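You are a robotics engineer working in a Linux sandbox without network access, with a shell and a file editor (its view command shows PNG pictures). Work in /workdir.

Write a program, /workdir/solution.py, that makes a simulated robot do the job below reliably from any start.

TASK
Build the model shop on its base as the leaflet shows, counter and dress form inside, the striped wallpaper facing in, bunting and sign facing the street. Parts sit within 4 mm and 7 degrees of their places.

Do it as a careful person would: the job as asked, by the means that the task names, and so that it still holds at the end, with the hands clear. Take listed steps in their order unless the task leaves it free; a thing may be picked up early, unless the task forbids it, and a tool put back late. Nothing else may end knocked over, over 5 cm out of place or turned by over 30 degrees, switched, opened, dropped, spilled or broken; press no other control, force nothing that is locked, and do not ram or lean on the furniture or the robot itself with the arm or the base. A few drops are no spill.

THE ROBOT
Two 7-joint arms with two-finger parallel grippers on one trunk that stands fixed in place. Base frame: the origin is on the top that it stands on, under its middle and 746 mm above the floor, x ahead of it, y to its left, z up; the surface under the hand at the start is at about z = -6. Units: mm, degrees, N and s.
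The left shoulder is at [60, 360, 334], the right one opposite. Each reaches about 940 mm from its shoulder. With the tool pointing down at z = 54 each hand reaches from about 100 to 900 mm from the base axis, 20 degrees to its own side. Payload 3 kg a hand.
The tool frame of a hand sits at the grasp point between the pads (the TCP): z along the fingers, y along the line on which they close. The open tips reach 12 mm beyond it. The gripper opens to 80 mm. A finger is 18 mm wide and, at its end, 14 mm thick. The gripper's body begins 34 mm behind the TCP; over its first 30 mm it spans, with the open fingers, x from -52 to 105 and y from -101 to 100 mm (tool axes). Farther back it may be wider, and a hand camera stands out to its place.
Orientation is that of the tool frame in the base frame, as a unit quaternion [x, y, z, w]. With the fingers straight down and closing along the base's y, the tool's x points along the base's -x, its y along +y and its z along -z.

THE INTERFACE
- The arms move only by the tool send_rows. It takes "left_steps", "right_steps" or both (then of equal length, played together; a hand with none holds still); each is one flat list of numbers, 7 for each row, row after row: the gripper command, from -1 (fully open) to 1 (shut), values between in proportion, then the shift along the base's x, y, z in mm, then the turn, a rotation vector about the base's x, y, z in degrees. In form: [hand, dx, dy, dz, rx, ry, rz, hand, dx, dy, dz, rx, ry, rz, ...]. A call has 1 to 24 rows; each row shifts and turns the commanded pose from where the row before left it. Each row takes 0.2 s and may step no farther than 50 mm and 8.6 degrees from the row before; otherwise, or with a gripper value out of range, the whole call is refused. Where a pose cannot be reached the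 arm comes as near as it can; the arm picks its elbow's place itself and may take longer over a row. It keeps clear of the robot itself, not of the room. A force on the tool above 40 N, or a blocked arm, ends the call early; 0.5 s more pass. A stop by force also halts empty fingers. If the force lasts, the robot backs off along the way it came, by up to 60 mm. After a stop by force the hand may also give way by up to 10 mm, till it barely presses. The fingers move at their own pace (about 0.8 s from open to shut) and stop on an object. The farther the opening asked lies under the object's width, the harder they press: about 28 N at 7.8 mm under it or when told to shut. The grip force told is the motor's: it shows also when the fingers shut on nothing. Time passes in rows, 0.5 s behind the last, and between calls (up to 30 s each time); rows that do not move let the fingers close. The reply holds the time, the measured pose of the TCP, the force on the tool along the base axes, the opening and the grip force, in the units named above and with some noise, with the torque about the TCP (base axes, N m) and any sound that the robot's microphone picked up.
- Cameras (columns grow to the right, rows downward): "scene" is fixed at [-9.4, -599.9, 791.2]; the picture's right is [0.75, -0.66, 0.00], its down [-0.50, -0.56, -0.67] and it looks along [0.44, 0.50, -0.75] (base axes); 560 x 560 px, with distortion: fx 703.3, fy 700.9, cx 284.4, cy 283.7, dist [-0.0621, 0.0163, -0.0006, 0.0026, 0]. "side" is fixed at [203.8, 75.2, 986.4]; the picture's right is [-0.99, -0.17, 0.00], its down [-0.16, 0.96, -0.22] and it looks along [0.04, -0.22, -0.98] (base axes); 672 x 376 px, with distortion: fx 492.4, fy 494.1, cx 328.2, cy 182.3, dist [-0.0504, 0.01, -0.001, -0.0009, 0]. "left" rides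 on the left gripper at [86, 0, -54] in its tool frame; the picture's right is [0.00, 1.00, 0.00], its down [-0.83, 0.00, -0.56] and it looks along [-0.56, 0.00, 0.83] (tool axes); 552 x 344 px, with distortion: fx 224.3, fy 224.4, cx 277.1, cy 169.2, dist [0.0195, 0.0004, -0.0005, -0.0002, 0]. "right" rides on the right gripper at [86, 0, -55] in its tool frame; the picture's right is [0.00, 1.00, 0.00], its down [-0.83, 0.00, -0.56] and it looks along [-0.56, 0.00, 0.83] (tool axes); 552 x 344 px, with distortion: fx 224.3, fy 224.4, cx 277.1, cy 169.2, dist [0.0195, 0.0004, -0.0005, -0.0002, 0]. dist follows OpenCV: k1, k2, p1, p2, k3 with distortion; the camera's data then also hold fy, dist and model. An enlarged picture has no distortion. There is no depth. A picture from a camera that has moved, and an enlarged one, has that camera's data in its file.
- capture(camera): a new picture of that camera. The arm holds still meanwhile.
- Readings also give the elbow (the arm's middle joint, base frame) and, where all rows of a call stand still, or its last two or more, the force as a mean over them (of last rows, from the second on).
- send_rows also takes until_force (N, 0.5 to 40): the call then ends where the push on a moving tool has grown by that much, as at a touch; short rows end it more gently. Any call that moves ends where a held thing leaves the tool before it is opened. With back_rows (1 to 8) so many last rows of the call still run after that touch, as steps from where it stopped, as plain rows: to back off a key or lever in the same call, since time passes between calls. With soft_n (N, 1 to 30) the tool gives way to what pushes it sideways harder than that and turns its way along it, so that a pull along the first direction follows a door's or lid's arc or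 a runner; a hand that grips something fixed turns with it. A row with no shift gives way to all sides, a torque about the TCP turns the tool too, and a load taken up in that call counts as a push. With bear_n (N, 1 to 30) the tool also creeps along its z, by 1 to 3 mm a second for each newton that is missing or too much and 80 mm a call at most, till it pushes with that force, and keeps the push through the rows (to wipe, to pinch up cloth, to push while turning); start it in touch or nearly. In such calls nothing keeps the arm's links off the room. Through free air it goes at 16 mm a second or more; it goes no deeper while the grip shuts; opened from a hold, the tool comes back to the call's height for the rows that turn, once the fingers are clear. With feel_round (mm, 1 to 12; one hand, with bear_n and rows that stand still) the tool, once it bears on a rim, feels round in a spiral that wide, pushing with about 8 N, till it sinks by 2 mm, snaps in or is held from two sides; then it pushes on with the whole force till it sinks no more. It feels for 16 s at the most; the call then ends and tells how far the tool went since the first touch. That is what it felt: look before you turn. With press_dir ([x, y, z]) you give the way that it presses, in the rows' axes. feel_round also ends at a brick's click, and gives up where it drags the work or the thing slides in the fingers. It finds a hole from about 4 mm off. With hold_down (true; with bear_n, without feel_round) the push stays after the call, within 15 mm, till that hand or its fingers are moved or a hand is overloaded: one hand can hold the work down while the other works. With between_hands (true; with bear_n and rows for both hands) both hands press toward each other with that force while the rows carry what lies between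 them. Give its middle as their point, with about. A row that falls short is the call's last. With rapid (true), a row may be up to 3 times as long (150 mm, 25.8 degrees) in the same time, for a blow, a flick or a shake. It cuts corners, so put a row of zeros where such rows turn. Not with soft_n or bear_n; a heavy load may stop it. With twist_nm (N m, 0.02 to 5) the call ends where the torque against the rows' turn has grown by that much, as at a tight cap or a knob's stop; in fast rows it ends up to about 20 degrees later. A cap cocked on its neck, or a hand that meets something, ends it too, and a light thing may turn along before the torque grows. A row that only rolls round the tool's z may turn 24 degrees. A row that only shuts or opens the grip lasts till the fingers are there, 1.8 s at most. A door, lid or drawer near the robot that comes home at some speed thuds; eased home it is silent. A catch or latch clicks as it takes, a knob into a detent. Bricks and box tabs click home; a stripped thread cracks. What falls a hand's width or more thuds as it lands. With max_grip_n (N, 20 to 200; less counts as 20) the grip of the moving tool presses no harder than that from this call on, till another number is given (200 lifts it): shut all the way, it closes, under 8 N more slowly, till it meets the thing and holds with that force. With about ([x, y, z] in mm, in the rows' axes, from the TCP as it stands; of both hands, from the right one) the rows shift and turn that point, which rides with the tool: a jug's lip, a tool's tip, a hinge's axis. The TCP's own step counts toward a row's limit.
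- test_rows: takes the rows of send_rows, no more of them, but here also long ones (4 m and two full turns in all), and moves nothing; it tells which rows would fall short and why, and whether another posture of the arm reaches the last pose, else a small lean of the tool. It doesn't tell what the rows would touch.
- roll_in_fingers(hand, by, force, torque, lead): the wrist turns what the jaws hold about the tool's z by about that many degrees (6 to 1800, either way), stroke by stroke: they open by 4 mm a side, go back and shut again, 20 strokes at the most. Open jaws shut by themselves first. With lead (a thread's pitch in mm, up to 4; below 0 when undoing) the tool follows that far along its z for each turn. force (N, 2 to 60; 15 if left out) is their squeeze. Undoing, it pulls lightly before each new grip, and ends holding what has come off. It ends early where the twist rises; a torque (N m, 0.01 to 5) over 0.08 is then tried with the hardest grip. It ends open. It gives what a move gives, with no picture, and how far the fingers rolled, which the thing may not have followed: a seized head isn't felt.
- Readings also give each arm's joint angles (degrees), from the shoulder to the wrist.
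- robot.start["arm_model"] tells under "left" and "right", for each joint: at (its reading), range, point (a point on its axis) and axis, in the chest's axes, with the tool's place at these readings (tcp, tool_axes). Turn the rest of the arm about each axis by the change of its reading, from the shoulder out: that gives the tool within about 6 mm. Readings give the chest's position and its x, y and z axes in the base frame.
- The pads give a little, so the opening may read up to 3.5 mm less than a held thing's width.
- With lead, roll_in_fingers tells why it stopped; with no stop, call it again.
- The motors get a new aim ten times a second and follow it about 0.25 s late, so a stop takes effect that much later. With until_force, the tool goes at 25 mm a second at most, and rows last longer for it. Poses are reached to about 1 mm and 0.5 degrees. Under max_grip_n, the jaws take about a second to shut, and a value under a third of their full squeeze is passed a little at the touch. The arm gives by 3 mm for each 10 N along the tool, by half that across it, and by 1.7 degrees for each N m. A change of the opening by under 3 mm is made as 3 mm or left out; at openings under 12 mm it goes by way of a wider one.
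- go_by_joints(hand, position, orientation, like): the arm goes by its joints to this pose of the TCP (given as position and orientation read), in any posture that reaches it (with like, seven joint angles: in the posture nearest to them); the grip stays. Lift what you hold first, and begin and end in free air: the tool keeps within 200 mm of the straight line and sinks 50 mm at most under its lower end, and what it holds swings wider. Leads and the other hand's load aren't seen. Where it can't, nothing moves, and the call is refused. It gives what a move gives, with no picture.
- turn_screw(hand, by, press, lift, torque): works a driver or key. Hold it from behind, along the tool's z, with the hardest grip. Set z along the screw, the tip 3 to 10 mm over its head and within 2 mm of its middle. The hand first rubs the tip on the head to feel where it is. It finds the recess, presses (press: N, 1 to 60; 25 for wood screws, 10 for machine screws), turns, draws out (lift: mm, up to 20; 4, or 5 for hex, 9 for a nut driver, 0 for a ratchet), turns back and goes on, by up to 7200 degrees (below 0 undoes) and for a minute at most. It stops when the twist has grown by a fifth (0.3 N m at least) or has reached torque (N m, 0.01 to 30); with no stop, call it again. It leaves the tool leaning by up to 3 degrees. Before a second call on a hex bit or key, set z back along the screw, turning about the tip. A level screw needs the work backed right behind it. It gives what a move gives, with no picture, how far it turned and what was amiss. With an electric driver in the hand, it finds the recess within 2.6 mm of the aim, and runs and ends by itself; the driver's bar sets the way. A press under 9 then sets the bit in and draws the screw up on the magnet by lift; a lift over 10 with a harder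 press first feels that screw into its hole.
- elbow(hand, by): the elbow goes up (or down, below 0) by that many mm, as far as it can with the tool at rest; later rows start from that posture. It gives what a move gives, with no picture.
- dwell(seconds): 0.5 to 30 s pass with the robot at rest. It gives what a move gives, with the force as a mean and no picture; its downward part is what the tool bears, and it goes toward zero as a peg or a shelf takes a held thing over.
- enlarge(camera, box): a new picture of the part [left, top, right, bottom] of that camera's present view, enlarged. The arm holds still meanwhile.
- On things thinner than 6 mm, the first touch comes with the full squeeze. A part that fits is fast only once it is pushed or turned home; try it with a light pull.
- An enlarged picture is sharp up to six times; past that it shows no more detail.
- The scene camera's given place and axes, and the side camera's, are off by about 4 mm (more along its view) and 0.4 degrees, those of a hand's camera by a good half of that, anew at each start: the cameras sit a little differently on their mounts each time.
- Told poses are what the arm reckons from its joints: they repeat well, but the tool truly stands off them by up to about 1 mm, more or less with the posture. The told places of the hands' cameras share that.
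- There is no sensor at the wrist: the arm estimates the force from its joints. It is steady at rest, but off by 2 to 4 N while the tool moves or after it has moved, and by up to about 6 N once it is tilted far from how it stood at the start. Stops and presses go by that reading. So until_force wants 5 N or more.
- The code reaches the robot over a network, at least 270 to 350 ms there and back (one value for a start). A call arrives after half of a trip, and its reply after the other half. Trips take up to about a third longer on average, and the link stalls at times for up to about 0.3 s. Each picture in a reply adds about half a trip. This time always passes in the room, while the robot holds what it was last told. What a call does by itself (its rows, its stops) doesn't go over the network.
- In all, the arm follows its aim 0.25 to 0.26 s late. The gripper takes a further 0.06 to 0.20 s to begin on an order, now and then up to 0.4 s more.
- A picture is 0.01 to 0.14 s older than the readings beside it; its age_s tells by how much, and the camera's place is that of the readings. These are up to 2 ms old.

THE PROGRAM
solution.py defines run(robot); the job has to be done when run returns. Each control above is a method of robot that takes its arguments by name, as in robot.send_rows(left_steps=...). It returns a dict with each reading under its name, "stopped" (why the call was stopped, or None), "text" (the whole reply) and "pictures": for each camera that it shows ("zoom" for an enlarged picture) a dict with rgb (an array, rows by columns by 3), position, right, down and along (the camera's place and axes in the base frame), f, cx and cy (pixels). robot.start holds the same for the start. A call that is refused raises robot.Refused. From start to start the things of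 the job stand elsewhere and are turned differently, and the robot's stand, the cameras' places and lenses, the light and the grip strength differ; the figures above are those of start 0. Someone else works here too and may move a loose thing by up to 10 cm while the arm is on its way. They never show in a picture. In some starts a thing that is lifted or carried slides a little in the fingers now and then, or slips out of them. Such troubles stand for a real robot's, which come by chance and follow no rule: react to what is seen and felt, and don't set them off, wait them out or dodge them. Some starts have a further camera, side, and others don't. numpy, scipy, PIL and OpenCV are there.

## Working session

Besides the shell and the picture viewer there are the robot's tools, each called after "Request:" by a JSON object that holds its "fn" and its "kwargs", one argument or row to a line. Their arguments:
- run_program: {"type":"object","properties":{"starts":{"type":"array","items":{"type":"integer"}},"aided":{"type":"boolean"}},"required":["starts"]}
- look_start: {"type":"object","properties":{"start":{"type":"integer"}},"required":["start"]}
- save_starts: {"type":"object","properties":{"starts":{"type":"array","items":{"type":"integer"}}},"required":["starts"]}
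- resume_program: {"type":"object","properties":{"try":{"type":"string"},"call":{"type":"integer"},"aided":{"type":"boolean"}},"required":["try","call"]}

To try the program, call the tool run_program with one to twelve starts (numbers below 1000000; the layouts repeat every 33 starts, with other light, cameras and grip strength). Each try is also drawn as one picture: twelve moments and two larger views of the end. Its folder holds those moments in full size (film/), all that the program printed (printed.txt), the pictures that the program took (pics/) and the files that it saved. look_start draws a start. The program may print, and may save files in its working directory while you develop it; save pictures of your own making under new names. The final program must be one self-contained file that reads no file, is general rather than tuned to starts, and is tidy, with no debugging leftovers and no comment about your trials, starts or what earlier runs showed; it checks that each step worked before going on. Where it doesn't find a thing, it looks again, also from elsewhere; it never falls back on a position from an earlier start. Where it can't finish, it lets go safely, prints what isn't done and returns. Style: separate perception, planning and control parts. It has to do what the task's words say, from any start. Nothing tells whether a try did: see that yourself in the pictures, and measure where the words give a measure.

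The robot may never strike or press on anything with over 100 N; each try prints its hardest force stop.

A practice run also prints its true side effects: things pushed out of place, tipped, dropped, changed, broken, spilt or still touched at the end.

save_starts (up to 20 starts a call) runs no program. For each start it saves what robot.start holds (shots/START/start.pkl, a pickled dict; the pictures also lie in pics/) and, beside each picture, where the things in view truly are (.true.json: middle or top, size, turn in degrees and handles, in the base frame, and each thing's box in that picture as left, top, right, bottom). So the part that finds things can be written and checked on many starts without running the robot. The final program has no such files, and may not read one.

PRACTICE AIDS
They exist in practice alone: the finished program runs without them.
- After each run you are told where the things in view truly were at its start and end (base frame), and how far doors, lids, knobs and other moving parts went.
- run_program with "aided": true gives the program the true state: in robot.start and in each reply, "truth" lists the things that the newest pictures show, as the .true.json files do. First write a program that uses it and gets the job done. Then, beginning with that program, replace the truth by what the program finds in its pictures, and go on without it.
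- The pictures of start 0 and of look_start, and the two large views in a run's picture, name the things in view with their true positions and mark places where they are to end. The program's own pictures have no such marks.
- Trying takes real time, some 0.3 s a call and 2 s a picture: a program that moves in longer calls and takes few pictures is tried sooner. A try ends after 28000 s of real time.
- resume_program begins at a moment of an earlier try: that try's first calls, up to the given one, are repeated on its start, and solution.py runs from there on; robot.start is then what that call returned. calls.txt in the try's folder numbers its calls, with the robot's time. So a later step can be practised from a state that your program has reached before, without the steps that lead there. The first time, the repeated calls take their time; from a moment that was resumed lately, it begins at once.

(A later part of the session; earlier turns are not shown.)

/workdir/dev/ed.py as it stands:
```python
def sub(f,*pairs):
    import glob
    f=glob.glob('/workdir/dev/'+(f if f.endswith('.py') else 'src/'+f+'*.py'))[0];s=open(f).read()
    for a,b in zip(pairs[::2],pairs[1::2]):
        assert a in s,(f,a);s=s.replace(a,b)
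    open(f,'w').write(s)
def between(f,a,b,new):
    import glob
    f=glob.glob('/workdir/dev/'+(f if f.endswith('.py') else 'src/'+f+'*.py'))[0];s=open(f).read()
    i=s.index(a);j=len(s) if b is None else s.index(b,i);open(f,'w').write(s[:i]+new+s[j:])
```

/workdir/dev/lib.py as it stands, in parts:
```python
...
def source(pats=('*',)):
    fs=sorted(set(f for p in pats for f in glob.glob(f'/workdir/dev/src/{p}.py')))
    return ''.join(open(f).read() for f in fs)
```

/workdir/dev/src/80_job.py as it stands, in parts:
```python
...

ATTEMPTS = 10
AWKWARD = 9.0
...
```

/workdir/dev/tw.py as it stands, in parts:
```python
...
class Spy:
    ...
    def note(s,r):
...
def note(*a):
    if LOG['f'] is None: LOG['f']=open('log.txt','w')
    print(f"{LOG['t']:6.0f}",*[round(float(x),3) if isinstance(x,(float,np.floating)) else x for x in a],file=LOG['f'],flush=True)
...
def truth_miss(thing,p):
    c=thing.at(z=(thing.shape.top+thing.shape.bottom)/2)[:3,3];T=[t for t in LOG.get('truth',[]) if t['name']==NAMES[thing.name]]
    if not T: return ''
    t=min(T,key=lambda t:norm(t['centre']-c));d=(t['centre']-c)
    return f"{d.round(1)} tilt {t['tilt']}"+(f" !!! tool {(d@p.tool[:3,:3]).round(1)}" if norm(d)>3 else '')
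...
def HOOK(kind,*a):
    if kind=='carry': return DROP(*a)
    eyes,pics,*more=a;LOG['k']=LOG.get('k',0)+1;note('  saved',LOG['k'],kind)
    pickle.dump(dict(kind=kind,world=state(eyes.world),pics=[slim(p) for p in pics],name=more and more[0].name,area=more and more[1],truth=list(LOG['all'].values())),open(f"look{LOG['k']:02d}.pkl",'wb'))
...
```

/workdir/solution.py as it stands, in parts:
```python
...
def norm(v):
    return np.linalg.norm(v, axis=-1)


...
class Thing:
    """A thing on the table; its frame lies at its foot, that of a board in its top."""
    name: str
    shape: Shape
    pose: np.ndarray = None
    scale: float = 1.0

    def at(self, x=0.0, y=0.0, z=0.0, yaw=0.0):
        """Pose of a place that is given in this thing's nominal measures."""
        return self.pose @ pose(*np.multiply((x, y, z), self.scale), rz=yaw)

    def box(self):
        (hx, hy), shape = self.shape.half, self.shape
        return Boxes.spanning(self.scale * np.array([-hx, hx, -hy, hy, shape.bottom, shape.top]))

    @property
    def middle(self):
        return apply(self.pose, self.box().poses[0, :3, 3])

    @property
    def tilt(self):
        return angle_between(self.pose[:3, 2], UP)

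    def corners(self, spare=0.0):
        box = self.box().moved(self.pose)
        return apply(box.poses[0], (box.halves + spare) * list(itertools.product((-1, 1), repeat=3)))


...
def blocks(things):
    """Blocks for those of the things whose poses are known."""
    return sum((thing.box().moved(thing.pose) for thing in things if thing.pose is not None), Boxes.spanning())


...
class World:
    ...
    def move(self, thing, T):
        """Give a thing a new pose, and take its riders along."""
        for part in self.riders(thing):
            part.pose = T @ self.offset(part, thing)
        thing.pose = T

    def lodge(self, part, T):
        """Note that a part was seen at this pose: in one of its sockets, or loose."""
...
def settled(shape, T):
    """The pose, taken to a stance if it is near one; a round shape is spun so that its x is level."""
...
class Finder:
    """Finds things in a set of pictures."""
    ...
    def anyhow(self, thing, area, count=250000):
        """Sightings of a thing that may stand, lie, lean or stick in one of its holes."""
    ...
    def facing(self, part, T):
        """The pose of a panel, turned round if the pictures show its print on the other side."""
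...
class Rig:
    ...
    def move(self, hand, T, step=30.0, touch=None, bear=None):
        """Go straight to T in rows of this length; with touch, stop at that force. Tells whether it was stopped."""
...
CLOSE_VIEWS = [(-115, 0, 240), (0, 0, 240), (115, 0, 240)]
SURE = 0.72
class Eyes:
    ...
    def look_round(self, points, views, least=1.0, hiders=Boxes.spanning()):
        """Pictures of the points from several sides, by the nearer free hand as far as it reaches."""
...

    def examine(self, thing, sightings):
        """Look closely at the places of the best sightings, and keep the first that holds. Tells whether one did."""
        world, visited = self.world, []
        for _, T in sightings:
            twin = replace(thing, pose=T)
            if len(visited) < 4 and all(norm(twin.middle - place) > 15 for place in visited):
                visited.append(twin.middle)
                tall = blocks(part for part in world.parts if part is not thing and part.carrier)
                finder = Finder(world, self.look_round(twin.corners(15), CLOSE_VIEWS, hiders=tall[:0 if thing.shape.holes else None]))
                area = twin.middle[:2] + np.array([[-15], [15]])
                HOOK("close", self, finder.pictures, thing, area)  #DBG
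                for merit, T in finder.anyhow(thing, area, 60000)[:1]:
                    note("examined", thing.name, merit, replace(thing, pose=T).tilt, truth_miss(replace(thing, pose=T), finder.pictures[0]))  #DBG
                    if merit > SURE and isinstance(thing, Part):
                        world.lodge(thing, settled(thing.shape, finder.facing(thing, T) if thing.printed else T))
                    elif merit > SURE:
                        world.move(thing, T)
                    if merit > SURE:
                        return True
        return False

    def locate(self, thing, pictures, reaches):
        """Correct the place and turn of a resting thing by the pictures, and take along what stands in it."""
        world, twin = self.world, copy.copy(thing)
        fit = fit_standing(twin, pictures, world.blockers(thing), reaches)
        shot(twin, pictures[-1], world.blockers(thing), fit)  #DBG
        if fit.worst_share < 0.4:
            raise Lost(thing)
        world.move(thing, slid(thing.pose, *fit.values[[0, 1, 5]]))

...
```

```bash
cd /workdir && cat dev/src/50_plan*
```

```text
# =============================================================================
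# Planning: grasps
# =============================================================================

LEANS = (0, 12, -12, 22, -22, 30, -30, 40, -40, 50, -50, 58, -58)
PICK_SPARE = 14.0
RELEASE_SPARE = 8.0
EASY = 2.5
SETBACKS = (0, 3.5, 6, 7.8)
MEETING = np.array([370.0, -30.0, 290.0])
STANDOFF = 120.0


@dataclass
class Access:
    """A straight way to a tool pose: the other arm's posture, the own one above, and the shift back up to it."""
    cost: float
    hand: str
    rest: np.ndarray
    above: np.ndarray
    lift: np.ndarray


@dataclass
class Plan:
    """How a part is taken, and perhaps how it gets to a goal. grip is the tool's pose in the part's frame."""
    cost: float
    grip: np.ndarray
    width: float
    pick: Access
    place: Access = None
    goal: Goal = None
    turn: float = 0.0


@dataclass
class Slide:
    """A thing's way over the table, and the loose parts that stand in it."""
    thing: Thing
    way: np.ndarray
    blockers: list


def cheapest_first(plans):
    return sorted(plans, key=lambda plan: plan.cost)


def grips(part, lean):
    """(price, tool pose in the part's frame, width) of the ways to take a part from above."""
    tips = 4.3 * np.cos(np.radians(lean)) + 5 * abs(np.sin(np.radians(lean))) + 4.5
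    for (x, z, direction, width), side in itertools.product(part.pads, (-90, 90)):
        height = max(z * part.scale, part.entry * part.scale + tips + 2)
        grip = pose(x * part.scale, 0, height) @ tool_frame(direction + side, lean) @ pose(z=-PAD_MIDDLE)
        if tool_gap(part.box(), HAND_BODY, grip) > 4:
            yield (lean / 22) ** 2 + abs(x) / 25 + (width > 30) * 0.5, grip, width * part.scale


def pinches(part):
    """(middle, closing axis, width) of the places, in nominal measures, at which a fallen part may be pinched."""
    shape, (length, _), (x_axis, y_axis, z_axis) = part.shape, part.shape.half, np.eye(3)
    heights = np.arange(0, shape.top, 0.5)
    widths = 2 * np.array([np.interp(heights, shape.profile[:, 2], halves) for halves in shape.profile.T[:2]])
    for z in (TAB + 5, shape.top / 2, shape.top - 5) if shape.flat else (-2, 3, shape.top / 2):
        along, across = widths[:, np.abs(heights - z) < 9].max(1)
        yield z * UP, x_axis, along
        for x in (0, length / 2, -length / 2, length - 5, 5 - length) if length > 15 else (0,):
            yield np.array([x, 0, z]), y_axis, across
    if shape.flat:
        yield shape.top / 2 * UP, z_axis, shape.top
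        for x in (-length - 3, length + 3):
            yield np.array([x, 0, (shape.top + TAB) / 2]), z_axis, shape.top - TAB


def fallen_grips(part, floor):
    """(price, tool pose in the part's frame, width) of the ways to take a part as it lies."""
    up, found = part.pose[2, :3], []
    for (middle, axis, width), side, lean in itertools.product(pinches(part), (1, -1), range(-45, 46, 15)):
        if width * part.scale < 77 and abs(axis @ up) < 0.8:
            frame, middle, width = np.eye(4), middle * part.scale, width * part.scale
            down = unit(axis * (axis @ up) - up)
            frame[:3] = np.c_[np.cross(side * axis, down), side * axis, down, middle]
            options = np.array([frame @ pose(ry=lean) @ pose(z=-PAD_MIDDLE - back) for back in SETBACKS])
            clear = ((tool_gap(floor, hand_boxes(width, PICK_SPARE), part.pose @ options) > 1.2)
                     & (tool_gap(part.box(), HAND_BODY, options) > 4))
            if clear.any():
                off_middle = norm(middle - part.box().poses[0, :3, 3])
                found.append(((lean / 30) ** 2 + clear.argmax() / 2 + off_middle / 25, options[clear.argmax()], width))
    return sorted(found, key=first)


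def takeovers(part, held, width):
    """The grips from above that a second hand can come to while the first has this grip."""
    giver = hand_boxes(width, RELEASE_SPARE)
    giver = giver.moved(held) + giver.moved(held @ pose(z=-30)) + giver.moved(held @ pose(z=-60))
    for price, grip, width in (option for lean in LEANS[:7] for option in grips(part, lean)):
        taker, way = hand_boxes(width, PICK_SPARE), np.array([grip @ pose(z=-back) for back in (0, 25, 50)])
        gap = min(tool_gap(giver, taker, way).min(), tool_gap(giver, HAND_BODY, way).min() / 3)
        if gap > 3:
            yield price + 6 / gap, grip, width


def view_pose(target, heading, lean, distance):
    """The tool's pose at which its camera looks at the target."""
    frame = tool_frame(heading, lean)
    camera = frame @ pose(*CAMERA_IN_TOOL, ry=-CAMERA_TILT)
    return shifted(frame, target - camera[:3, 3] - distance * camera[:3, 2])


def blindness(tool, foot, clutter):
    """0 where a hand's camera sees a part's foot well; more where it looks along the part, or is hidden."""
    eye = apply(tool, CAMERA_IN_TOOL)
    return 1.5 * (angle_between(eye - foot[:3, 3], foot[:3, 2]) < 24) + 4 * clutter.hide(eye, apply(foot, [16 * UP]), 4)[0]


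class Planner:
    def __init__(self, world):
        self.world = world

    def view(self, hand, points, wishes, hiders, other_joints, near):
        """The posture that shows the points nearly as one of the wishes (heading, lean, distance) asks, or None."""
        space = Space(hand, self.world.clutter() + self.world.floor(), other_joints, hand_boxes(80))
        best = (np.inf, None)
        changes = itertools.product(np.arange(-45, 46, 22.5), (0, -17, 17, -34), (0, 50, 110, 200))
        changes = sorted((abs(c[0]) / 40 + abs(c[1]) / 15 + c[2] / 70, c) for c in changes)
        for (price, change), wish in itertools.product(changes, wishes):
            T = view_pose(points.mean(0), *np.add(wish, change))
            hidden = hiders.hide(apply(T, CAMERA_IN_TOOL), points).mean()
            price += 6 * hidden
            if price + 1 < best[0] and hidden < 0.75 and tool_gap(space.obstacles, space.bare, T) > 30:
                found = space.best_posture([T], near)
                if found and found[0] + price < best[0]:
                    best = found[0] + price, found[1]
        return best[1]

    def lift(self, foot):
        """The shift that takes a part from this pose to above everything near it, and away from the arms' feet."""
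        height = max(50.0, self.world.table + 115 * self.world.base.scale + 20 - foot[2, 3])
        away = min((foot[:3, 3] - KEEP_OFF[:, :3]) * (1, 1, 0), key=norm)
        slants = norm(away) < 190 and foot[2, 3] < self.world.table + 3
        return height * (UP + 0.4 * slants * unit(away))

    def access(self, hand, poses, tool, lift, clutter, floor, most=np.inf):
        """The best way down to the first of the tool poses, on through them and up again, or None."""
        poses = np.reshape(poses, (-1, 4, 4))
        path = [shifted(poses[0], up) for up in np.linspace(lift, 0, 7)] + list(poses[1:])
        fingers, body = tool[:8], tool[8:]
        if keep_off_gap(tool, poses).min() < 0 or tool_gap(floor + clutter, tool, poses).min() < 1.2:
            return None
        clearance = min(tool_gap(clutter, body, np.array(path)).min(), 3 * tool_gap(clutter, fingers, np.array(path)).min())
        price, best = (max(11 - clearance, 0) / 5) ** 2, None
        path = [path[0], path[4], *poses] + [shifted(poses[-1], lift)] * (len(poses) > 1)
        for k, rest in enumerate(RESTS[OTHER[hand]]):
            if clearance < 2.5 or price + 0.5 * k + 0.8 > (best.cost if best else most):
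                break
            found = Space(hand, clutter + floor, rest, tool).best_posture(path)
            if found and (best is None or found[0] + price + 0.5 * k < best.cost):
                best = Access(found[0] + price + 0.5 * k, hand, rest, found[1], lift)
        return best

    def surroundings(self, part):
        return self.world.clutter([part] + [self.world.things[part.support]] * part.shape.round), self.world.floor()

    def grasp(self, hand, part, foot, grip, tool, around, most=np.inf):
        """The best access to a part whose foot is at this pose, or None."""
        price = 0 if part.shape.flat else blindness(foot @ grip, foot, around[0])
        found = self.access(hand, foot @ grip, tool, self.lift(foot), *around, most - price)
        return found and replace(found, cost=found.cost + price)

    def plans(self, part, goal):
        """Ways to carry the part to the goal; the best first."""
        around, known, plans = self.surroundings(part), {}, []

        def access(hand, foot, grip, width, spare):
            key = (hand, spare, round(width), *((foot @ grip)[:3].round(2) + 0.0).ravel())
            if key not in known:
                known[key] = self.grasp(hand, part, foot, grip, hand_boxes(width, spare), around)
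            return known[key]

        def endings(price, hand, grip, width, pick=None):
            places = {turn: access(hand, goal.pose(turn), grip, width, RELEASE_SPARE) for turn in goal.turns}
            return cheapest_first(Plan(price + place.cost + travel((pick or place).above, place.above) / 400,
                                       grip, width, pick, place, goal, turn) for turn, place in places.items() if place)

        if hold := part.hold:
            from_above = hold.pose[2, 2] < -0.5 and abs(hold.pose[1, 2]) < 0.2
            return endings(0, hold.hand, inverse(hold.pose), hold.width) if from_above else []
        for lean in LEANS if part.tilt < 3 else ():
            for (price, grip, width), hand in itertools.product(grips(part, lean), OTHER):
                if len(plans) < 3 or cheapest_first(plans)[0].cost > price + 1.5:
                    if pick := access(hand, part.pose, grip, width, PICK_SPARE):
                        plans += endings(price + pick.cost, hand, grip, width, pick)[:1]
        return cheapest_first(plans)

    def reach_cost(self, part, foot, enough, most):
        """How awkward it is to hold the part at this pose; exact only between enough and most."""
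        around, spare = self.surroundings(part), PICK_SPARE if foot is part.pose else RELEASE_SPARE
        for lean in LEANS:
            if most > max(enough, (lean / 22) ** 2):
                for (price, grip, width), hand in itertools.product(grips(part, lean), OTHER):
                    found = most > enough and self.grasp(hand, part, foot, grip, hand_boxes(width, spare), around, most - price)
                    most = min(most, price + found.cost) if found else most
        return most

    def hemmed_in(self):
        """The loose parts that would be hard to take up once the shop has grown."""
        world, hemmed = self.world.imagined(), []
        for part, original in zip(world.parts, self.world.parts):
            if part.loose:
                later = Planner(world).reach_cost(part, part.pose, 8, 20)
                if later > 8 and self.reach_cost(original, original.pose, 0, 20) < later - 2:
                    hemmed.append(original)
            part.pose = world.seated_pose(part)
        return hemmed

    def awkwardness(self, base_pose, most, aside=()):
        """How awkward the seats would be, all told, with the base at this pose and some parts set aside."""
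        world = self.world.imagined()
        world.base.pose = base_pose
        steps, total = [], 0.0
        for part, original in zip(world.parts, self.world.parts):
            steps.append((part, None if original in aside else part.pose))
            part.pose = world.seated_pose(part)
        for part, before in reversed(steps):
            if total < most and not part.placed:
                seat, part.pose = part.pose, before
                cost = Planner(world).reach_cost(part, seat, EASY, EASY + min(12, most - total))
                total += max(cost - EASY, 0) * (1.5 if part.berth else 1)
        return total

    def slides(self, thing, moves):
        """For each move (x, y, turn), the way with the fewest loose parts in it, or None."""
        world = self.world
        loose = [part for part in world.parts if part is not thing and part.loose]
        fixed = world.clutter([thing, *loose, *world.riders(thing)]) + world.boards(thing) + COLUMNS
        room = min(8.0, tool_gap(fixed, thing.box(), thing.pose) - 0.5)
        share, rim = np.linspace(0, 1, 11), thing.shape.rings[-1] * thing.scale
        for x, y, turn in moves:
            options = []
            for gone, turned in ((share, share), (np.minimum(2 * share, 1), np.maximum(2 * share - 1, 0))):
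                way = np.array([thing.pose @ pose(x * a, y * a, rz=turn * b) for a, b in zip(gone, turned)])
                bare = world.room_at(way[:, None, :3, 3] + rim @ way[:, :3, :3].swapaxes(1, 2)) > 0
                if tool_gap(fixed, thing.box(), way).min() > room and bare.sum(1).min() >= bare[0].sum():
                    gaps = [tool_gap(part.box().moved(part.pose), thing.box(), way) for part in loose]
                    options.append(Slide(thing, way, [part for part, gap in zip(loose, gaps)
                                                      if gap.min() < min(10, gap[0] - 0.5)]))
            yield min(options, key=lambda slide: len(slide.blockers), default=None)

    def base_slide(self, handle):
        """A slide of the base, by a part seated in it, that brings the seats into easy reach; None if it needs none."""
        world, base = self.world, self.world.base
        best, most = None, self.awkwardness(base.pose, 40) - 1
        steps = np.arange(-200, 201, 25)
        moves = np.array(list(itertools.product(steps, steps, range(-120, 121, 15))))
        ends = np.array([base.pose @ pose(x, y, rz=turn) for x, y, turn in moves])
        elbow_room = (ends @ np.transpose([(-78, -190, 90, 1), (-18, -190, 90, 1), (60, -110, 60, 1),
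                                           (-90, 50, 60, 1), (90, 50, 60, 1)]))[:, :3].swapaxes(1, 2)
        crowding = (np.maximum(180 - COLUMNS.distances(elbow_room).min(-1), 0) ** 2
                    + 2 * np.maximum(90 - world.backdrop.distances(elbow_room).min(-1), 0) ** 2).sum(1) / 6000
        effort = norm(moves) / 150 + np.maximum(norm(ends[:, :2, 3] - WORK_MIDDLE) - 150, 0) / 40
        order = np.argsort(crowding + effort)
        order = order[tool_gap(world.boards(base) + world.backdrop + COLUMNS, base.box(), ends[order]) > 3][:500]
        options = [(k, slide, effort[k] + 0.8 * len(slide.blockers))
                   for k, slide in zip(order, self.slides(base, moves[order])) if slide] if most > 2.5 else []
        tried = []
        for k, slide, price in sorted(options, key=lambda option: crowding[option[0]] + option[2]):
            if len(tried) < 25 and price + 1.5 < most and all(norm(moves[k] - other) > 38 for other in tried):
                tried.append(moves[k])
                cost = price + self.awkwardness(ends[k], most - price, slide.blockers)
                if cost < most - 0.2 and self.pulls(slide, handle):
                    best, most = slide, cost
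        return best

    def roof_slide(self, roof):
        """A slide that takes the roof to where a hand can get round it, or None."""
        start = roof.pose
        if roof.tilt > 3 or start[2, 3] > self.world.table + 3:
            return None
        moves = sorted(itertools.product(range(-90, 91, 30), range(-100, 101, 25), [0]), key=norm)[1:]
        slides = [slide for slide in self.slides(roof, moves) if slide]
        for slide in sorted(slides, key=lambda s: len(s.blockers) + norm((s.way[-1] - start)[:3, 3]) / 60):
            world = self.world.imagined()
            for part in slide.blockers:
                world.things[part.name].pose = None
            moved = world.things[roof.name]
            moved.pose = slide.way[-3]
            if Planner(world).plans(moved, world.seat(moved)) and self.pulls(slide):
                return slide
        return None

    def pulls(self, slide, handle=None):
        """Plans that draw a thing along by a handle, or else with the finger tips on its top; the best first."""
        part, plans = handle or slide.thing, []
        clutter = self.world.clutter([part, *slide.blockers, *self.world.riders(slide.thing)])
        way = slide.way @ inverse(slide.way[0]) @ part.pose
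        for lean in LEANS[:7]:
            presses = [((lean / 15) ** 2, pose(z=part.shape.top * part.scale + 13) @ tool_frame(heading, lean), 0)
                       for heading in range(0, 360, 30)]
            for (price, grip, width), hand in itertools.product(grips(part, lean) if handle else presses, OTHER):
                found = self.access(hand, way @ grip, hand_boxes(width, PICK_SPARE), self.lift(part.pose),
                                    clutter, self.world.floor())
                if found:
                    plans.append(Plan(price + found.cost, grip, width, found))
            if len(plans) > 2:
                break
        return cheapest_first(plans)

    def set_aside(self, part, keep_free=Boxes.spanning()):
        """Ways to stand the part where the hands have room round it; the best first."""
        world = self.world
        spots = np.array([(x, y, world.table + 10) for x in range(130, 540, 15) for y in range(-480, 300, 15)])
        shop = Boxes.spanning((-85, 85, -50, 55, 0, 110)).moved(world.base.pose)
        tall = (world.clutter([part]) + COLUMNS + shop).distances(spots + 45 * UP).min(1)
        low = (world.clutter([part]) + world.boards() + ROBOT_FEET + keep_free).distances(spots).min(1)
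        low = np.minimum(low, world.room_at(spots)) - norm(part.shape.half) * part.scale
        merit = np.minimum(tall, 130) + np.minimum(low, 110) - norm(spots[:, :2] - WORK_MIDDLE) / 6
        chosen, ways = [], []
        for k in np.argsort(-merit):
            if low[k] > 12 and len(chosen) < (2 if ways else 6) and all(norm(spots[k] - other) > 70 for other in chosen):
                chosen.append(spots[k])
                spot = pose(*spots[k, :2], world.table, rz=yaw_of(part.pose))
                ways += self.plans(part, Goal(None, spot, tuple(range(0, 360, 30))))[:3]
        return cheapest_first(ways)


    def rescues(self, part):
        """Ways to take up a fallen part so that the other hand can take it over; the best first."""
        clutter, floor = self.world.clutter([part]), self.world.floor()
        plans = []
        for price, grip, width in fallen_grips(part, floor):
            if len(plans) > 3 and price > cheapest_first(plans)[0].cost - 1:
                break
            tool, lift = part.pose @ grip, self.lift(pose(*part.middle[:2], part.corners()[:, 2].min()))
            lift = norm(lift) * unit(lift - tool[:3, 1] * (tool[:3, 1] @ lift))
            ways = [self.access(hand, tool, hand_boxes(width, PICK_SPARE), lift, clutter, floor) for hand in OTHER]
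            if any(ways) and (second := min(takeovers(part, grip, width), key=first, default=None)):
                plans += [Plan(price + way.cost + second[0], grip, width, way) for way in ways if way]
        return cheapest_first(plans)

    def handovers(self, part):
        """Ways for the other hand to take over a held part, with a grip by which it can be set down."""
        world, hold = self.world, part.hold
        giver, taker, held = hold.hand, OTHER[hold.hand], inverse(hold.pose)
        obstacles = world.clutter([part]) + world.floor()
        giving = Space(giver, obstacles, RESTS[taker][0], hand_boxes(hold.width))
        inward = {"left": unit((0.2, -1, -0.7)), "right": unit((0.2, 1, -0.7))}
        poses = np.tile(pose(*MEETING), (1500, 1, 1))
        poses[:, :3, :3] = Rotation.random(len(poses), 0).as_matrix()
        poses = poses @ inverse(part.box().poses[0])
        plans = []
        for price, grip, width in sorted(takeovers(part, held, hold.width), key=first)[:12]:
            taking = Space(taker, obstacles, RESTS[giver][0], hand_boxes(width, PICK_SPARE))
            ease = sum(T[:, :3, 2] @ inward[hand] + 0.3 * T[:, 2, 0] for hand, T in ((giver, poses @ held), (taker, poses @ grip)))
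            options = []
            for T in [part.pose, *poses[np.argsort(-ease)[:60:4]]]:
                give = giving.best_posture([T @ held, T @ held @ pose(z=-STANDOFF)])
                take = give and taking.best_posture([T @ grip @ pose(z=-STANDOFF), T @ grip])
                if take and Space(taker, obstacles, give[1], taking.bare).gap(take[1]) > 0:
                    options.append(Access(give[0] + take[0] + 2 * (T is not part.pose), taker, give[1], take[1],
                                          -STANDOFF * (T @ grip)[:3, 2]))
            if options:
                access = cheapest_first(options)[0]
                plans.append(Plan(price + access.cost + self.onward_cost(part, Hold(taker, inverse(grip), width)),
                                  grip, width, access))
        return cheapest_first(plans)

    def onward_cost(self, part, hold):
        """How awkward it would be to seat a part that is held like this."""
        world = self.world.imagined()
        twin = world.things[part.name]
        twin.hold = hold
        for detour, goal in zip((0, 4), world.sockets(twin)):
            if plans := Planner(world).plans(twin, goal):
                return detour + min(plans[0].cost, 5)
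        return 10 if part.berth else 5
```

```bash
cd /workdir && cat dev/src/40_kin* dev/src/45_space*; cat dev/lg.py dev/lib.py dev/env.py dev/show.py dev/names.py dev/pushes.py dev/feas.sh
```

```text
# =============================================================================
# Planning: the arms
# =============================================================================

MIRROR = np.diag([1.0, -1.0, 1.0, 1.0])
LINKS = [pose(x=a, rx=twist) @ pose(z=d) for a, d, twist in [
    (0, 334, 0), (0, 0, -90), (0, 316, 90), (82.5, 0, 90), (-82.5, 384, -90), (0, 0, 90), (88, 0, 90)]]
FLANGE_TO_TCP = pose(z=207, rz=180)
PEDESTAL = np.array([60.0, -360.0, 0.0])
JOINT_SIGN = np.array([1, 1, 1, -1, 1, -1, 1])
JOINT_ZERO = np.array([0, 0, 0, 0, 0, 180, 0])
JOINT_LOW = np.array([-164, -99, -164, 6, -164, -33, -209])
JOINT_HIGH = np.array([164, 99, 164, 174, 164, 179, 119])

# Balls (x, y, z, radius) that cover each link; 8 is the hand, in the tool frame.
LINK_BALLS = {
    0: [(0, 0, 30, 58), (0, 0, 105, 60), (-80, 0, 45, 70)],
    1: [(0, -75, 0, 55), (0, -30, 0, 58), (0, 0, -120, 60), (0, 0, -170, 57), (0, -25, -65, 58)],
    2: [(0, 0, 30, 58), (0, 0, 75, 55), (0, -120, 0, 60), (0, -170, 0, 58), (0, -65, 25, 58)],
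    3: [(0, 0, -60, 55), (0, 0, -100, 58), (82, 60, 0, 52), (82, 20, 0, 54), (40, 30, -35, 55)],
    4: [(0, 0, 20, 54), (0, 0, 60, 52), (-82, 95, 0, 58), (-82, 60, 0, 55), (-40, 35, 30, 55)],
    5: [(0, 35, 0, 50), (0, 80, 0, 48), (0, 0, -220, 56), (0, 35, -175, 46), (0, 70, -135, 34),
        (0, 85, -95, 34), (0, 90, -50, 38)],
    6: [(0, 0, 5, 48), (45, 10, 0, 48), (88, 35, 0, 46), (88, -10, 0, 46)],
    8: [(0, 0, -130, 46), (0, -55, -122, 30), (0, 55, -122, 30), (86, 0, -56, 24), (55, 0, -75, 12),
        (-36, 0, -67, 24), (0, 0, -8, 14)] + [(0, y, z, 25) for y in (-77, -38, 0, 38, 77) for z in (-55, -80)],
}
BALL_LINK = np.array([link for link, balls in LINK_BALLS.items() for _ in balls])
BALL_PLACE = np.array([[*ball[:3], 1] for balls in LINK_BALLS.values() for ball in balls], float)
BALL_RADIUS = np.array([ball[3] for balls in LINK_BALLS.values() for ball in balls], float)
# The mast between the arms, which leans back.
POST_BALLS = np.array([(-0.3 * (z - 100), 0, z, 32) for z in range(185, 900, 45)], float)
# The zones round the feet of the arms and of the mast, out of which the robot keeps its hands.
KEEP_OFF = np.array([(60, y, z, radius) for y in (-360, 360)
                     for z, radius in ((25, 95), (65, 103), (95, 103), (125, 103), (165, 90), (210, 78))]
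                    + [(0, 0, z, radius) for z, radius in ((15, 50), (50, 42), (80, 40), (110, 40), (145, 32))], float)


def link_frames(hand, joints):
    """Frames 0 to 7 and the tool frame, for any array of postures."""
    angles = np.radians(JOINT_SIGN * np.asarray(joints, float) + JOINT_ZERO)
    T = np.broadcast_to(pose(*PEDESTAL), angles.shape[:-1] + (4, 4))
    frames = [T]
    for k, link in enumerate(LINKS):
        spin = np.zeros(T.shape)
        spin[..., 0, 0] = spin[..., 1, 1] = np.cos(angles[..., k])
        spin[..., 1, 0] = np.sin(angles[..., k])
        spin[..., 0, 1] = -spin[..., 1, 0]
        spin[..., 2, 2] = spin[..., 3, 3] = 1
        T = T @ link @ spin
        frames.append(T)
    frames = np.stack(frames + [T @ FLANGE_TO_TCP], -3)
    return MIRROR @ frames if hand == "left" else frames


def tool_pose(hand, joints):
    T = link_frames(hand, joints)[..., 8, :, :]
    return T @ MIRROR if hand == "left" else T


def arm_balls(hand, joints):
    return dot(link_frames(hand, joints)[..., BALL_LINK, :3, :], BALL_PLACE[:, None, :])


def postures(hand, T, wrist_angles=np.arange(-204.0, 119.0, 6.0)):
    """All postures within the joint limits that put the tool at T, one row each."""
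    flange = (MIRROR @ T @ MIRROR if hand == "left" else T) @ inverse(FLANGE_TO_TCP)
    q7, bend, flip = (g.ravel() for g in np.meshgrid(np.radians(wrist_angles), [1, -1], [1, -1]))
    c7, s7 = np.cos(q7)[:, None], np.sin(q7)[:, None]
    x6, y6 = c7 * flange[:3, 0] - s7 * flange[:3, 1], -flange[:3, 2]
    reach = flange[:3, 3] - 88 * x6 - PEDESTAL - 334 * UP
    upper, fore = np.hypot(316, 82.5), np.hypot(384, 82.5)
    with np.errstate(invalid="ignore", divide="ignore"):
        q4 = (-np.arctan2(82.5, 316) - np.arctan2(82.5, 384)
              - np.arccos((dot(reach, reach) - upper ** 2 - fore ** 2) / (2 * upper * fore)))
        c4, s4 = np.cos(q4)[:, None], np.sin(q4)[:, None]
        across, along = 316 * s4 + 82.5 * c4 - 82.5, 316 * c4 - 82.5 * s4 + 384
        u, v = dot(reach, x6), reach @ y6
        q6 = np.arctan2(u, v) + bend * np.arccos(along[:, 0] / np.hypot(u, v))
        c6, s6 = np.cos(q6)[:, None], np.sin(q6)[:, None]
        z5, x5 = s6 * x6 + c6 * y6, c6 * x6 - s6 * y6
        x4 = (reach - along * z5) / across
        q5 = np.arctan2(-dot(x5, np.cross(x4, z5)), dot(x5, x4))
        z3, x3 = s4 * x4 + c4 * z5, c4 * x4 - s4 * z5
        q1, q2 = np.arctan2(flip * z3[:, 1], flip * z3[:, 0]), flip * np.arccos(np.clip(z3[:, 2], -1, 1))
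        x2 = np.stack([np.cos(q2) * np.cos(q1), np.cos(q2) * np.sin(q1), -np.sin(q2)], -1)
        q3 = np.arctan2(np.cos(q1) * x3[:, 1] - np.sin(q1) * x3[:, 0], dot(x3, x2))
        joints = (np.degrees(np.stack([q1, q2, q3, q4, q5, q6, q7], -1)) - JOINT_ZERO) * JOINT_SIGN
        joints[:, 5] = wrap(joints[:, 5] - 73) + 73
        return joints[((joints > JOINT_LOW) & (joints < JOINT_HIGH)).all(1)]

# =============================================================================
# Planning: free space
# =============================================================================

OTHER = {"left": "right", "right": "left"}
CAMERA_TILT = 34.2
CAMERA_IN_TOOL = np.array([86.0, 0.0, -54.5])
HAND_BODY = (Boxes.spanning((-21, 21, -95, 95, -45, -34), (-21, 21, -102, 102, -112, -45), (-45, 45, -45, 45, -150, -100),
                            (-52, -20, -17, 17, -84, -46), (20, 80, -8, 8, -100, -68))
             + Boxes.spanning((-13, 13, -17, 17, -26, 0)).moved(pose(*CAMERA_IN_TOOL, ry=-CAMERA_TILT) @ pose(x=-1, z=1)))
MOVING_BALLS = (BALL_LINK >= 2) & (BALL_LINK <= 6)
EASY_POSTURE = np.array([0.0, 0.0, 0.0, 120.0, 0.0, 60.0, -45.0])
JOINT_WEIGHT = np.array([1.5, 2.0, 1.2, 1.2, 0.7, 0.7, 0.3])
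# Postures in which an arm waits, turned away from the work, while the other one moves.
RESTS = {"left": np.array([[0, -38, 0, 142, 0, 76, -45]], float),
         "right": np.array([[-41, -28, -19, 138, -9, 69, -9], [-79, -25, 0, 137, 0, 68, -35],
                            [0, -45, -50, 136, -33, 79, 12]], float)}


def hand_boxes(opening, spare=0.0):
    """The hand in its tool frame; the fingers also cover the spare opening."""
    inner, outer = opening / 2, min(opening + spare, 80) / 2
    fingers = [(-half, half, side * inner, side * (outer + thick), z0, z1) for side in (-1, 1)
               for half, thick, z0, z1 in ((9.2, 14.5, -7, 10), (7, 14.5, 9, 12.3), (10.5, 21, -19, -7),
                                           (10.5, 27, -35, -19))]
    return Boxes.spanning(*fingers) + HAND_BODY


def tool_frame(heading, lean=0.0):
    """The fingers point down and then lean toward the heading, which is where the camera looks."""
    return pose(rz=heading) @ pose(ry=180 - lean)


def strain(joints):
    """How awkward postures are: far from the easy one, or near the end of a joint's travel."""
    room = np.minimum(joints - JOINT_LOW - (0, 0, 0, 25, 0, 0, 0), JOINT_HIGH - (0, 0, 0, -8, 0, 25, 0) - joints)
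    return ((np.maximum(25 - room, 0) / 10) ** 2).sum(-1) + (((joints - EASY_POSTURE) / 100) ** 2) @ JOINT_WEIGHT / 2


def travel(a, b):
    return norm((np.asarray(a) - b) * JOINT_WEIGHT)


def ball_gap(centres, radii, others, other_radii):
    squares = dot(centres, centres)[..., None] + dot(others, others)[..., None, :] - 2 * centres @ others.swapaxes(-1, -2)
    return (np.sqrt(np.maximum(squares, 0)) - radii[:, None] - other_radii).min((-1, -2))


def tool_gap(obstacles, tool, T):
    """Distance from the blocks of a tool to the obstacles, for any array of its poses."""
    poses = T[..., None, :, :] @ tool.poses
    halves = np.broadcast_to(tool.halves, poses.shape[:-2] + (3,))
    return obstacles.gaps(poses.reshape(-1, 4, 4), halves.reshape(-1, 3)).reshape(poses.shape[:-2]).min(-1)


def seen_from(T, points):
    return (points - T[..., None, :3, 3]) @ T[..., :3, :3]


def keep_off_gap(tool, T):
    return (tool.distances(seen_from(T, KEEP_OFF[:, :3])).min(-1) - KEEP_OFF[:, 3]).min(-1)


class Space:
    """The free space of one arm while the other stands still. bare and load are blocks in the tool frame."""

    def __init__(self, hand, obstacles, other_joints, bare, load=None):
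        self.hand, self.obstacles, self.bare, self.load = hand, obstacles, bare, load
        self.other = arm_balls(OTHER[hand], other_joints)

    def arm_gap(self, joints):
        """Room that postures leave beyond the margins to the robot itself and to the things."""
        balls = arm_balls(self.hand, joints)
        outer, inner = BALL_LINK >= 5, (BALL_LINK == 1) | (BALL_LINK == 2)
        free, links = balls[..., BALL_LINK >= 2, :], balls[..., MOVING_BALLS, :]
        radii = BALL_RADIUS[BALL_LINK >= 2]
        return np.min([
            ball_gap(balls[..., outer, :], BALL_RADIUS[outer], balls[..., inner, :], BALL_RADIUS[inner]) - 22,
            ball_gap(free, radii, self.other[BALL_LINK > 0], BALL_RADIUS[BALL_LINK > 0]) - 24,
            ball_gap(free, radii, POST_BALLS[:, :3], POST_BALLS[:, 3]) - 12,
            3 * keep_off_gap(self.bare, tool_pose(self.hand, joints)),
            (self.obstacles.distances(links).min(-1) - BALL_RADIUS[MOVING_BALLS]).min(-1) - 25], 0)

    def gap(self, joints, margin=25.0):
        T = tool_pose(self.hand, joints)
        gaps = [self.arm_gap(joints), tool_gap(self.obstacles, self.bare, T) - margin]
        if self.load:
            robot = np.concatenate([self.other, POST_BALLS[:, :3]])
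            radii = np.concatenate([BALL_RADIUS, POST_BALLS[:, 3]])
            gaps += [(self.load.distances(seen_from(T, robot))[..., 0] - radii).min(-1) - margin,
                     tool_gap(self.obstacles + COLUMNS, self.load, T) - margin]
        return np.min(gaps, 0)

    def best_posture(self, poses, near=None):
        """(cost, posture at the first pose) to run through the poses in straight lines, or None."""
        chain = first = postures(self.hand, poses[0])
        costs = np.zeros(len(first))
        for T in poses:
            if not len(first):
                return None
            options = postures(self.hand, T)
            if not len(options):
                return None
            steps = travel(chain[:, None], options)
            chain = options[steps.argmin(1)]
            costs = np.maximum(costs, strain(chain))
            keep = (steps.min(1) < 75) & (costs < 9)
            first, chain, costs = first[keep], chain[keep], costs[keep]
            gaps = self.arm_gap(chain)
            costs = np.maximum(costs, strain(chain) + (np.maximum(25 - gaps, 0) / 15) ** 2)
            first, chain, costs = first[gaps > 0], chain[gaps > 0], costs[gaps > 0]
        if not len(first):
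            return None
        if near is not None:
            costs = costs + travel(first, near) / 500
        return costs.min(), first[costs.argmin()]

    def route(self, start, goal, seed=0):
        """Postures that lead from start to goal in straight joint moves, or None."""
        least = min(0.0, self.gap(np.array([start, goal])).min() - 1)

        def passes(a, b):
            return self.gap(np.linspace(a, b, int(travel(a, b) / 4) + 2)).min() >= least

        if passes(start, goal):
            return [goal]
        random = np.random.default_rng(seed)
        reached = [[], []]
        for spread in (15, 25, 40, 40, 60, 60):
            vias = start + random.uniform(size=(150, 1)) * (goal - start) + random.normal(0, spread, (150, 7))
            vias = np.clip(vias, JOINT_LOW + 25, JOINT_HIGH - 15)
            vias = vias[(self.gap(vias) > 10) & (tool_pose(self.hand, vias)[:, 0, 3] > -50)]
            for via in vias[np.argsort(travel(vias, start) + travel(vias, goal))][:25]:
                ends = [passes(start, via), passes(via, goal)]
                if all(ends):
                    return [via, goal]
                if any(ends):
                    reached[ends.index(True)].append(via)
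        for a, b in sorted(itertools.product(*reached), key=lambda pair: travel(*pair))[:100]:
            if passes(a, b):
                return [a, b, goal]
        return None


# compact log: one line per carry
import sys,re,glob
for f in sorted(glob.glob('/workdir/runs/'+sys.argv[1]+'/log.txt')):
    print('#',f.split('/')[-2]);line='';odd=False
    def flush():
        global line,odd
        if line and (odd or len(sys.argv)>2): print(line[:420])
        line='';odd=False
    for l in open(f):
        w=l.split()
        if len(w)<2: continue
        k=w[1]
        if k=='====': flush();line=w[0]+' '+re.sub(r'(\d+\.\d)\d+',r'\1',' '.join(w[2:])).replace(' to base','').replace(' lean ',' L')+':';odd='slide' in l
        elif k=='pushed':
            line+=f' p{float(w[4]):.0f}';odd|=line.count(' p')>3
        elif k=='confirm': line+=f' c{float(w[-1]):.2f}';odd|=float(w[-1])<.55
        elif k=='fit':
            s=float(w[3].split('/')[0])
            if s<.5 or '!!!' in l: line+=f' [{w[2][:7]} {w[3]}'+(' '+re.sub(r'\s+',' ',l[l.index('true-est')+9:l.index('!!!')]) if '!!!' in l else '')+']';odd=True
        elif k=='lift': line+=' ^'+w[0]
        elif k in('shut','END','calibrated','GO'): pass
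        elif k=='REPLY':
            if 'left the' in l or 'ound' in l or 'block' in l or 'above 40' in l or 'go_by' in l: line+=' {'+w[0]+re.sub(r'stopped in row \d+ \(\w+ hand\)','',' '.join(w[2:]))[:110]+'}';odd=True
        elif k=='REFUSED': line+=' REF';odd=True
        else: line+=' <'+' '.join(w[1:])[:90]+'>';odd=True
    flush()
import glob
def source(pats=('*',)):
    fs=sorted(set(f for p in pats for f in glob.glob(f'/workdir/dev/src/{p}.py')))
    return ''.join(open(f).read() for f in fs)
import sys,time,pickle,glob,os;sys.path.insert(0,'/workdir/dev')
from lib import source
from truths import truth
exec(source());exec(open('/workdir/dev/tw.py').read())
np.set_printoptions(suppress=True,linewidth=150,precision=2)
if os.path.exists("/workdir/tmp/m.png"): os.remove("/workdir/tmp/m.png")
def sv(im,n='m'): cv2.imwrite(f'/workdir/tmp/{n}.png',np.ascontiguousarray(im[...,::-1]))
def tile(ims,cols):
    h=max(i.shape[0] for i in ims);w=max(i.shape[1] for i in ims);o=np.zeros((h*((len(ims)+cols-1)//cols),w*cols,3),np.uint8)
    for k,i in enumerate(ims): o[k//cols*h:k//cols*h+i.shape[0],k%cols*w:k%cols*w+i.shape[1]]=i
    return o
exec(open('/workdir/dev/env.py').read())
S=shots(glob.glob('/workdir/runs/'+sys.argv[1]+'*')[0]);ims=[]
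for a in sys.argv[2:]:
    ks=list(map(int,a.split('+')));p=S[ks[0]][1]
    im=draw([S[ks[0]][0]],p,S[ks[0]][2]).copy()
    for k in ks[1:]:
        o=draw([S[k][0]],p,S[k][2]);m=(o!=draw([],p)).any(-1);im[m]=o[m]
    cv2.putText(im,a+' '+S[ks[0]][0].name,(4,14),0,.5,(255,0,255),1,cv2.LINE_AA);ims.append(im)
sv(tile(ims,3 if len(ims)>4 or len(ims)==3 else 2))
# undefined global names and unknown attributes, roughly
import ast,builtins,sys,symtable
src=open('/workdir/solution.py').read();top=symtable.symtable(src,'s','exec');G={s.get_name() for s in top.get_symbols() if s.is_assigned() or s.is_imported() or s.is_namespace()}
used=set()
def walk(t):
    for s in t.get_symbols():
        if s.is_global() and s.is_referenced():
            used.add(s.get_name())
            if s.get_name() not in G and not hasattr(builtins,s.get_name()): print('undefined',s.get_name(),'in',t.get_name())
    for c in t.get_children(): walk(c)
walk(top)
if len(sys.argv)>1: print('unused',G-used)
import sys,glob,re,collections
D=collections.defaultdict(list)
for f in sorted(sum((glob.glob('/workdir/runs/'+a+'/log.txt') for a in sys.argv[1:]),[])):
    cur=None
    for l in open(f):
        m=re.search(r'==== (.*) (left|right) [\d.]+ lean (\S+) to (\w+)',l)
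        if m:
            cur=[f'L{float(m[3]):.0f}'] if abs(float(m[3]))>1 else []
            if m[4]!='None': D[m[1].replace('left ','').replace('right ','').replace('middle ','')].append(cur)
        m=re.search(r'(pushed|felt) \S+ \S+ (\S+) .*\[([^\]]*)\]',l)
        if m and cur is not None and len(cur)<5: cur.append(m[1][0]+f"{float(m[2]):.1f}"+('('+','.join(f'{float(x):.1f}' for x in m[3].split())+')' if float(m[2])>2 or m[1]=='felt' else ''))
for k,v in D.items(): print(k,' | '.join(' '.join(c) for c in v if c and c[-1][0]!='L'))
cd /workdir;(python3 dev/feas.py $(seq 0 2 32) > tmp/f0.txt 2>&1 & python3 dev/feas.py $(seq 1 2 32) > tmp/f1.txt 2>&1; wait); sort -n tmp/f0.txt tmp/f1.txt
```

```bash
cd /workdir && cat > tmp/e.py <<'E'
exec(open('/workdir/dev/ed.py').read())
sub('10','''    @property
    def placed(self):''','''    def __post_init__(self):
        if self.berth and self.pose is None:
            self.carrier = "rack"

    @property
    def placed(self):''')
between('70','    def examine(','    def locate(','''    def examine(self, thing, sightings):
        """Look closely at the places of the best sightings, and keep the first that holds. Tells whether one did."""
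        visited = []
        for _, T in sightings:
            twin = replace(thing, pose=T)
            if len(visited) < 4 and all(norm(twin.middle - place) > 15 for place in visited):
                visited.append(twin.middle)
                if self.recognise(thing, twin):
                    return True
        return False

    def recognise(self, thing, guess):
        world = self.world
        hiders = blocks(part for part in world.parts if part is not thing and part.carrier and not thing.shape.holes)
        finder = Finder(world, self.look_round(guess.corners(15), CLOSE_VIEWS, hiders=hiders))
        area = guess.middle[:2] + np.array([[-15], [15]])
        HOOK("close", self, finder.pictures, thing, area)  #DBG
        merit, T = max(finder.anyhow(thing, area, 60000), key=first, default=(0, None))
        if merit: note("examined", thing.name, merit, replace(thing, pose=T).tilt, truth_miss(replace(thing, pose=T), finder.pictures[0]))  #DBG
        if merit < SURE:
            return False
        if isinstance(thing, Part):
            world.lodge(thing, settled(thing.shape, finder.facing(thing, T) if thing.printed else T))
        else:
            world.move(thing, T)
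        return True

''')
E
python3 tmp/e.py; cat > dev/mk.py <<'E'
# python3 dev/mk.py exp.py  -> solution.py = src + tw + exp ; no args -> clean
import sys,re;sys.path.insert(0,'/workdir/dev')
from lib import source
s=source()
if len(sys.argv)==1:
    s=''.join(l for l in s.splitlines(True) if not l.rstrip().endswith('#DBG'))
    s=re.sub(r'\n+(# =====+\n# )',r'\n\n\n\1',s);s=re.sub(r'\n{4,}','\n\n\n',s).rstrip()+'\n'
for f in sys.argv[1:]: s+='\n'+open(f).read()
compile(s,'s','exec');open('/workdir/solution.py','w').write(s)
E
python3 dev/mk.py dev/tw.py && sed -i 's/^ATTEMPTS = 10/ATTEMPTS = 4/' solution.py; python3 dev/names.py x
```

```text
unused {'say', 'run', 'look', 'fill_world', '_', 'shots', 'fetch', 'draw'}
```

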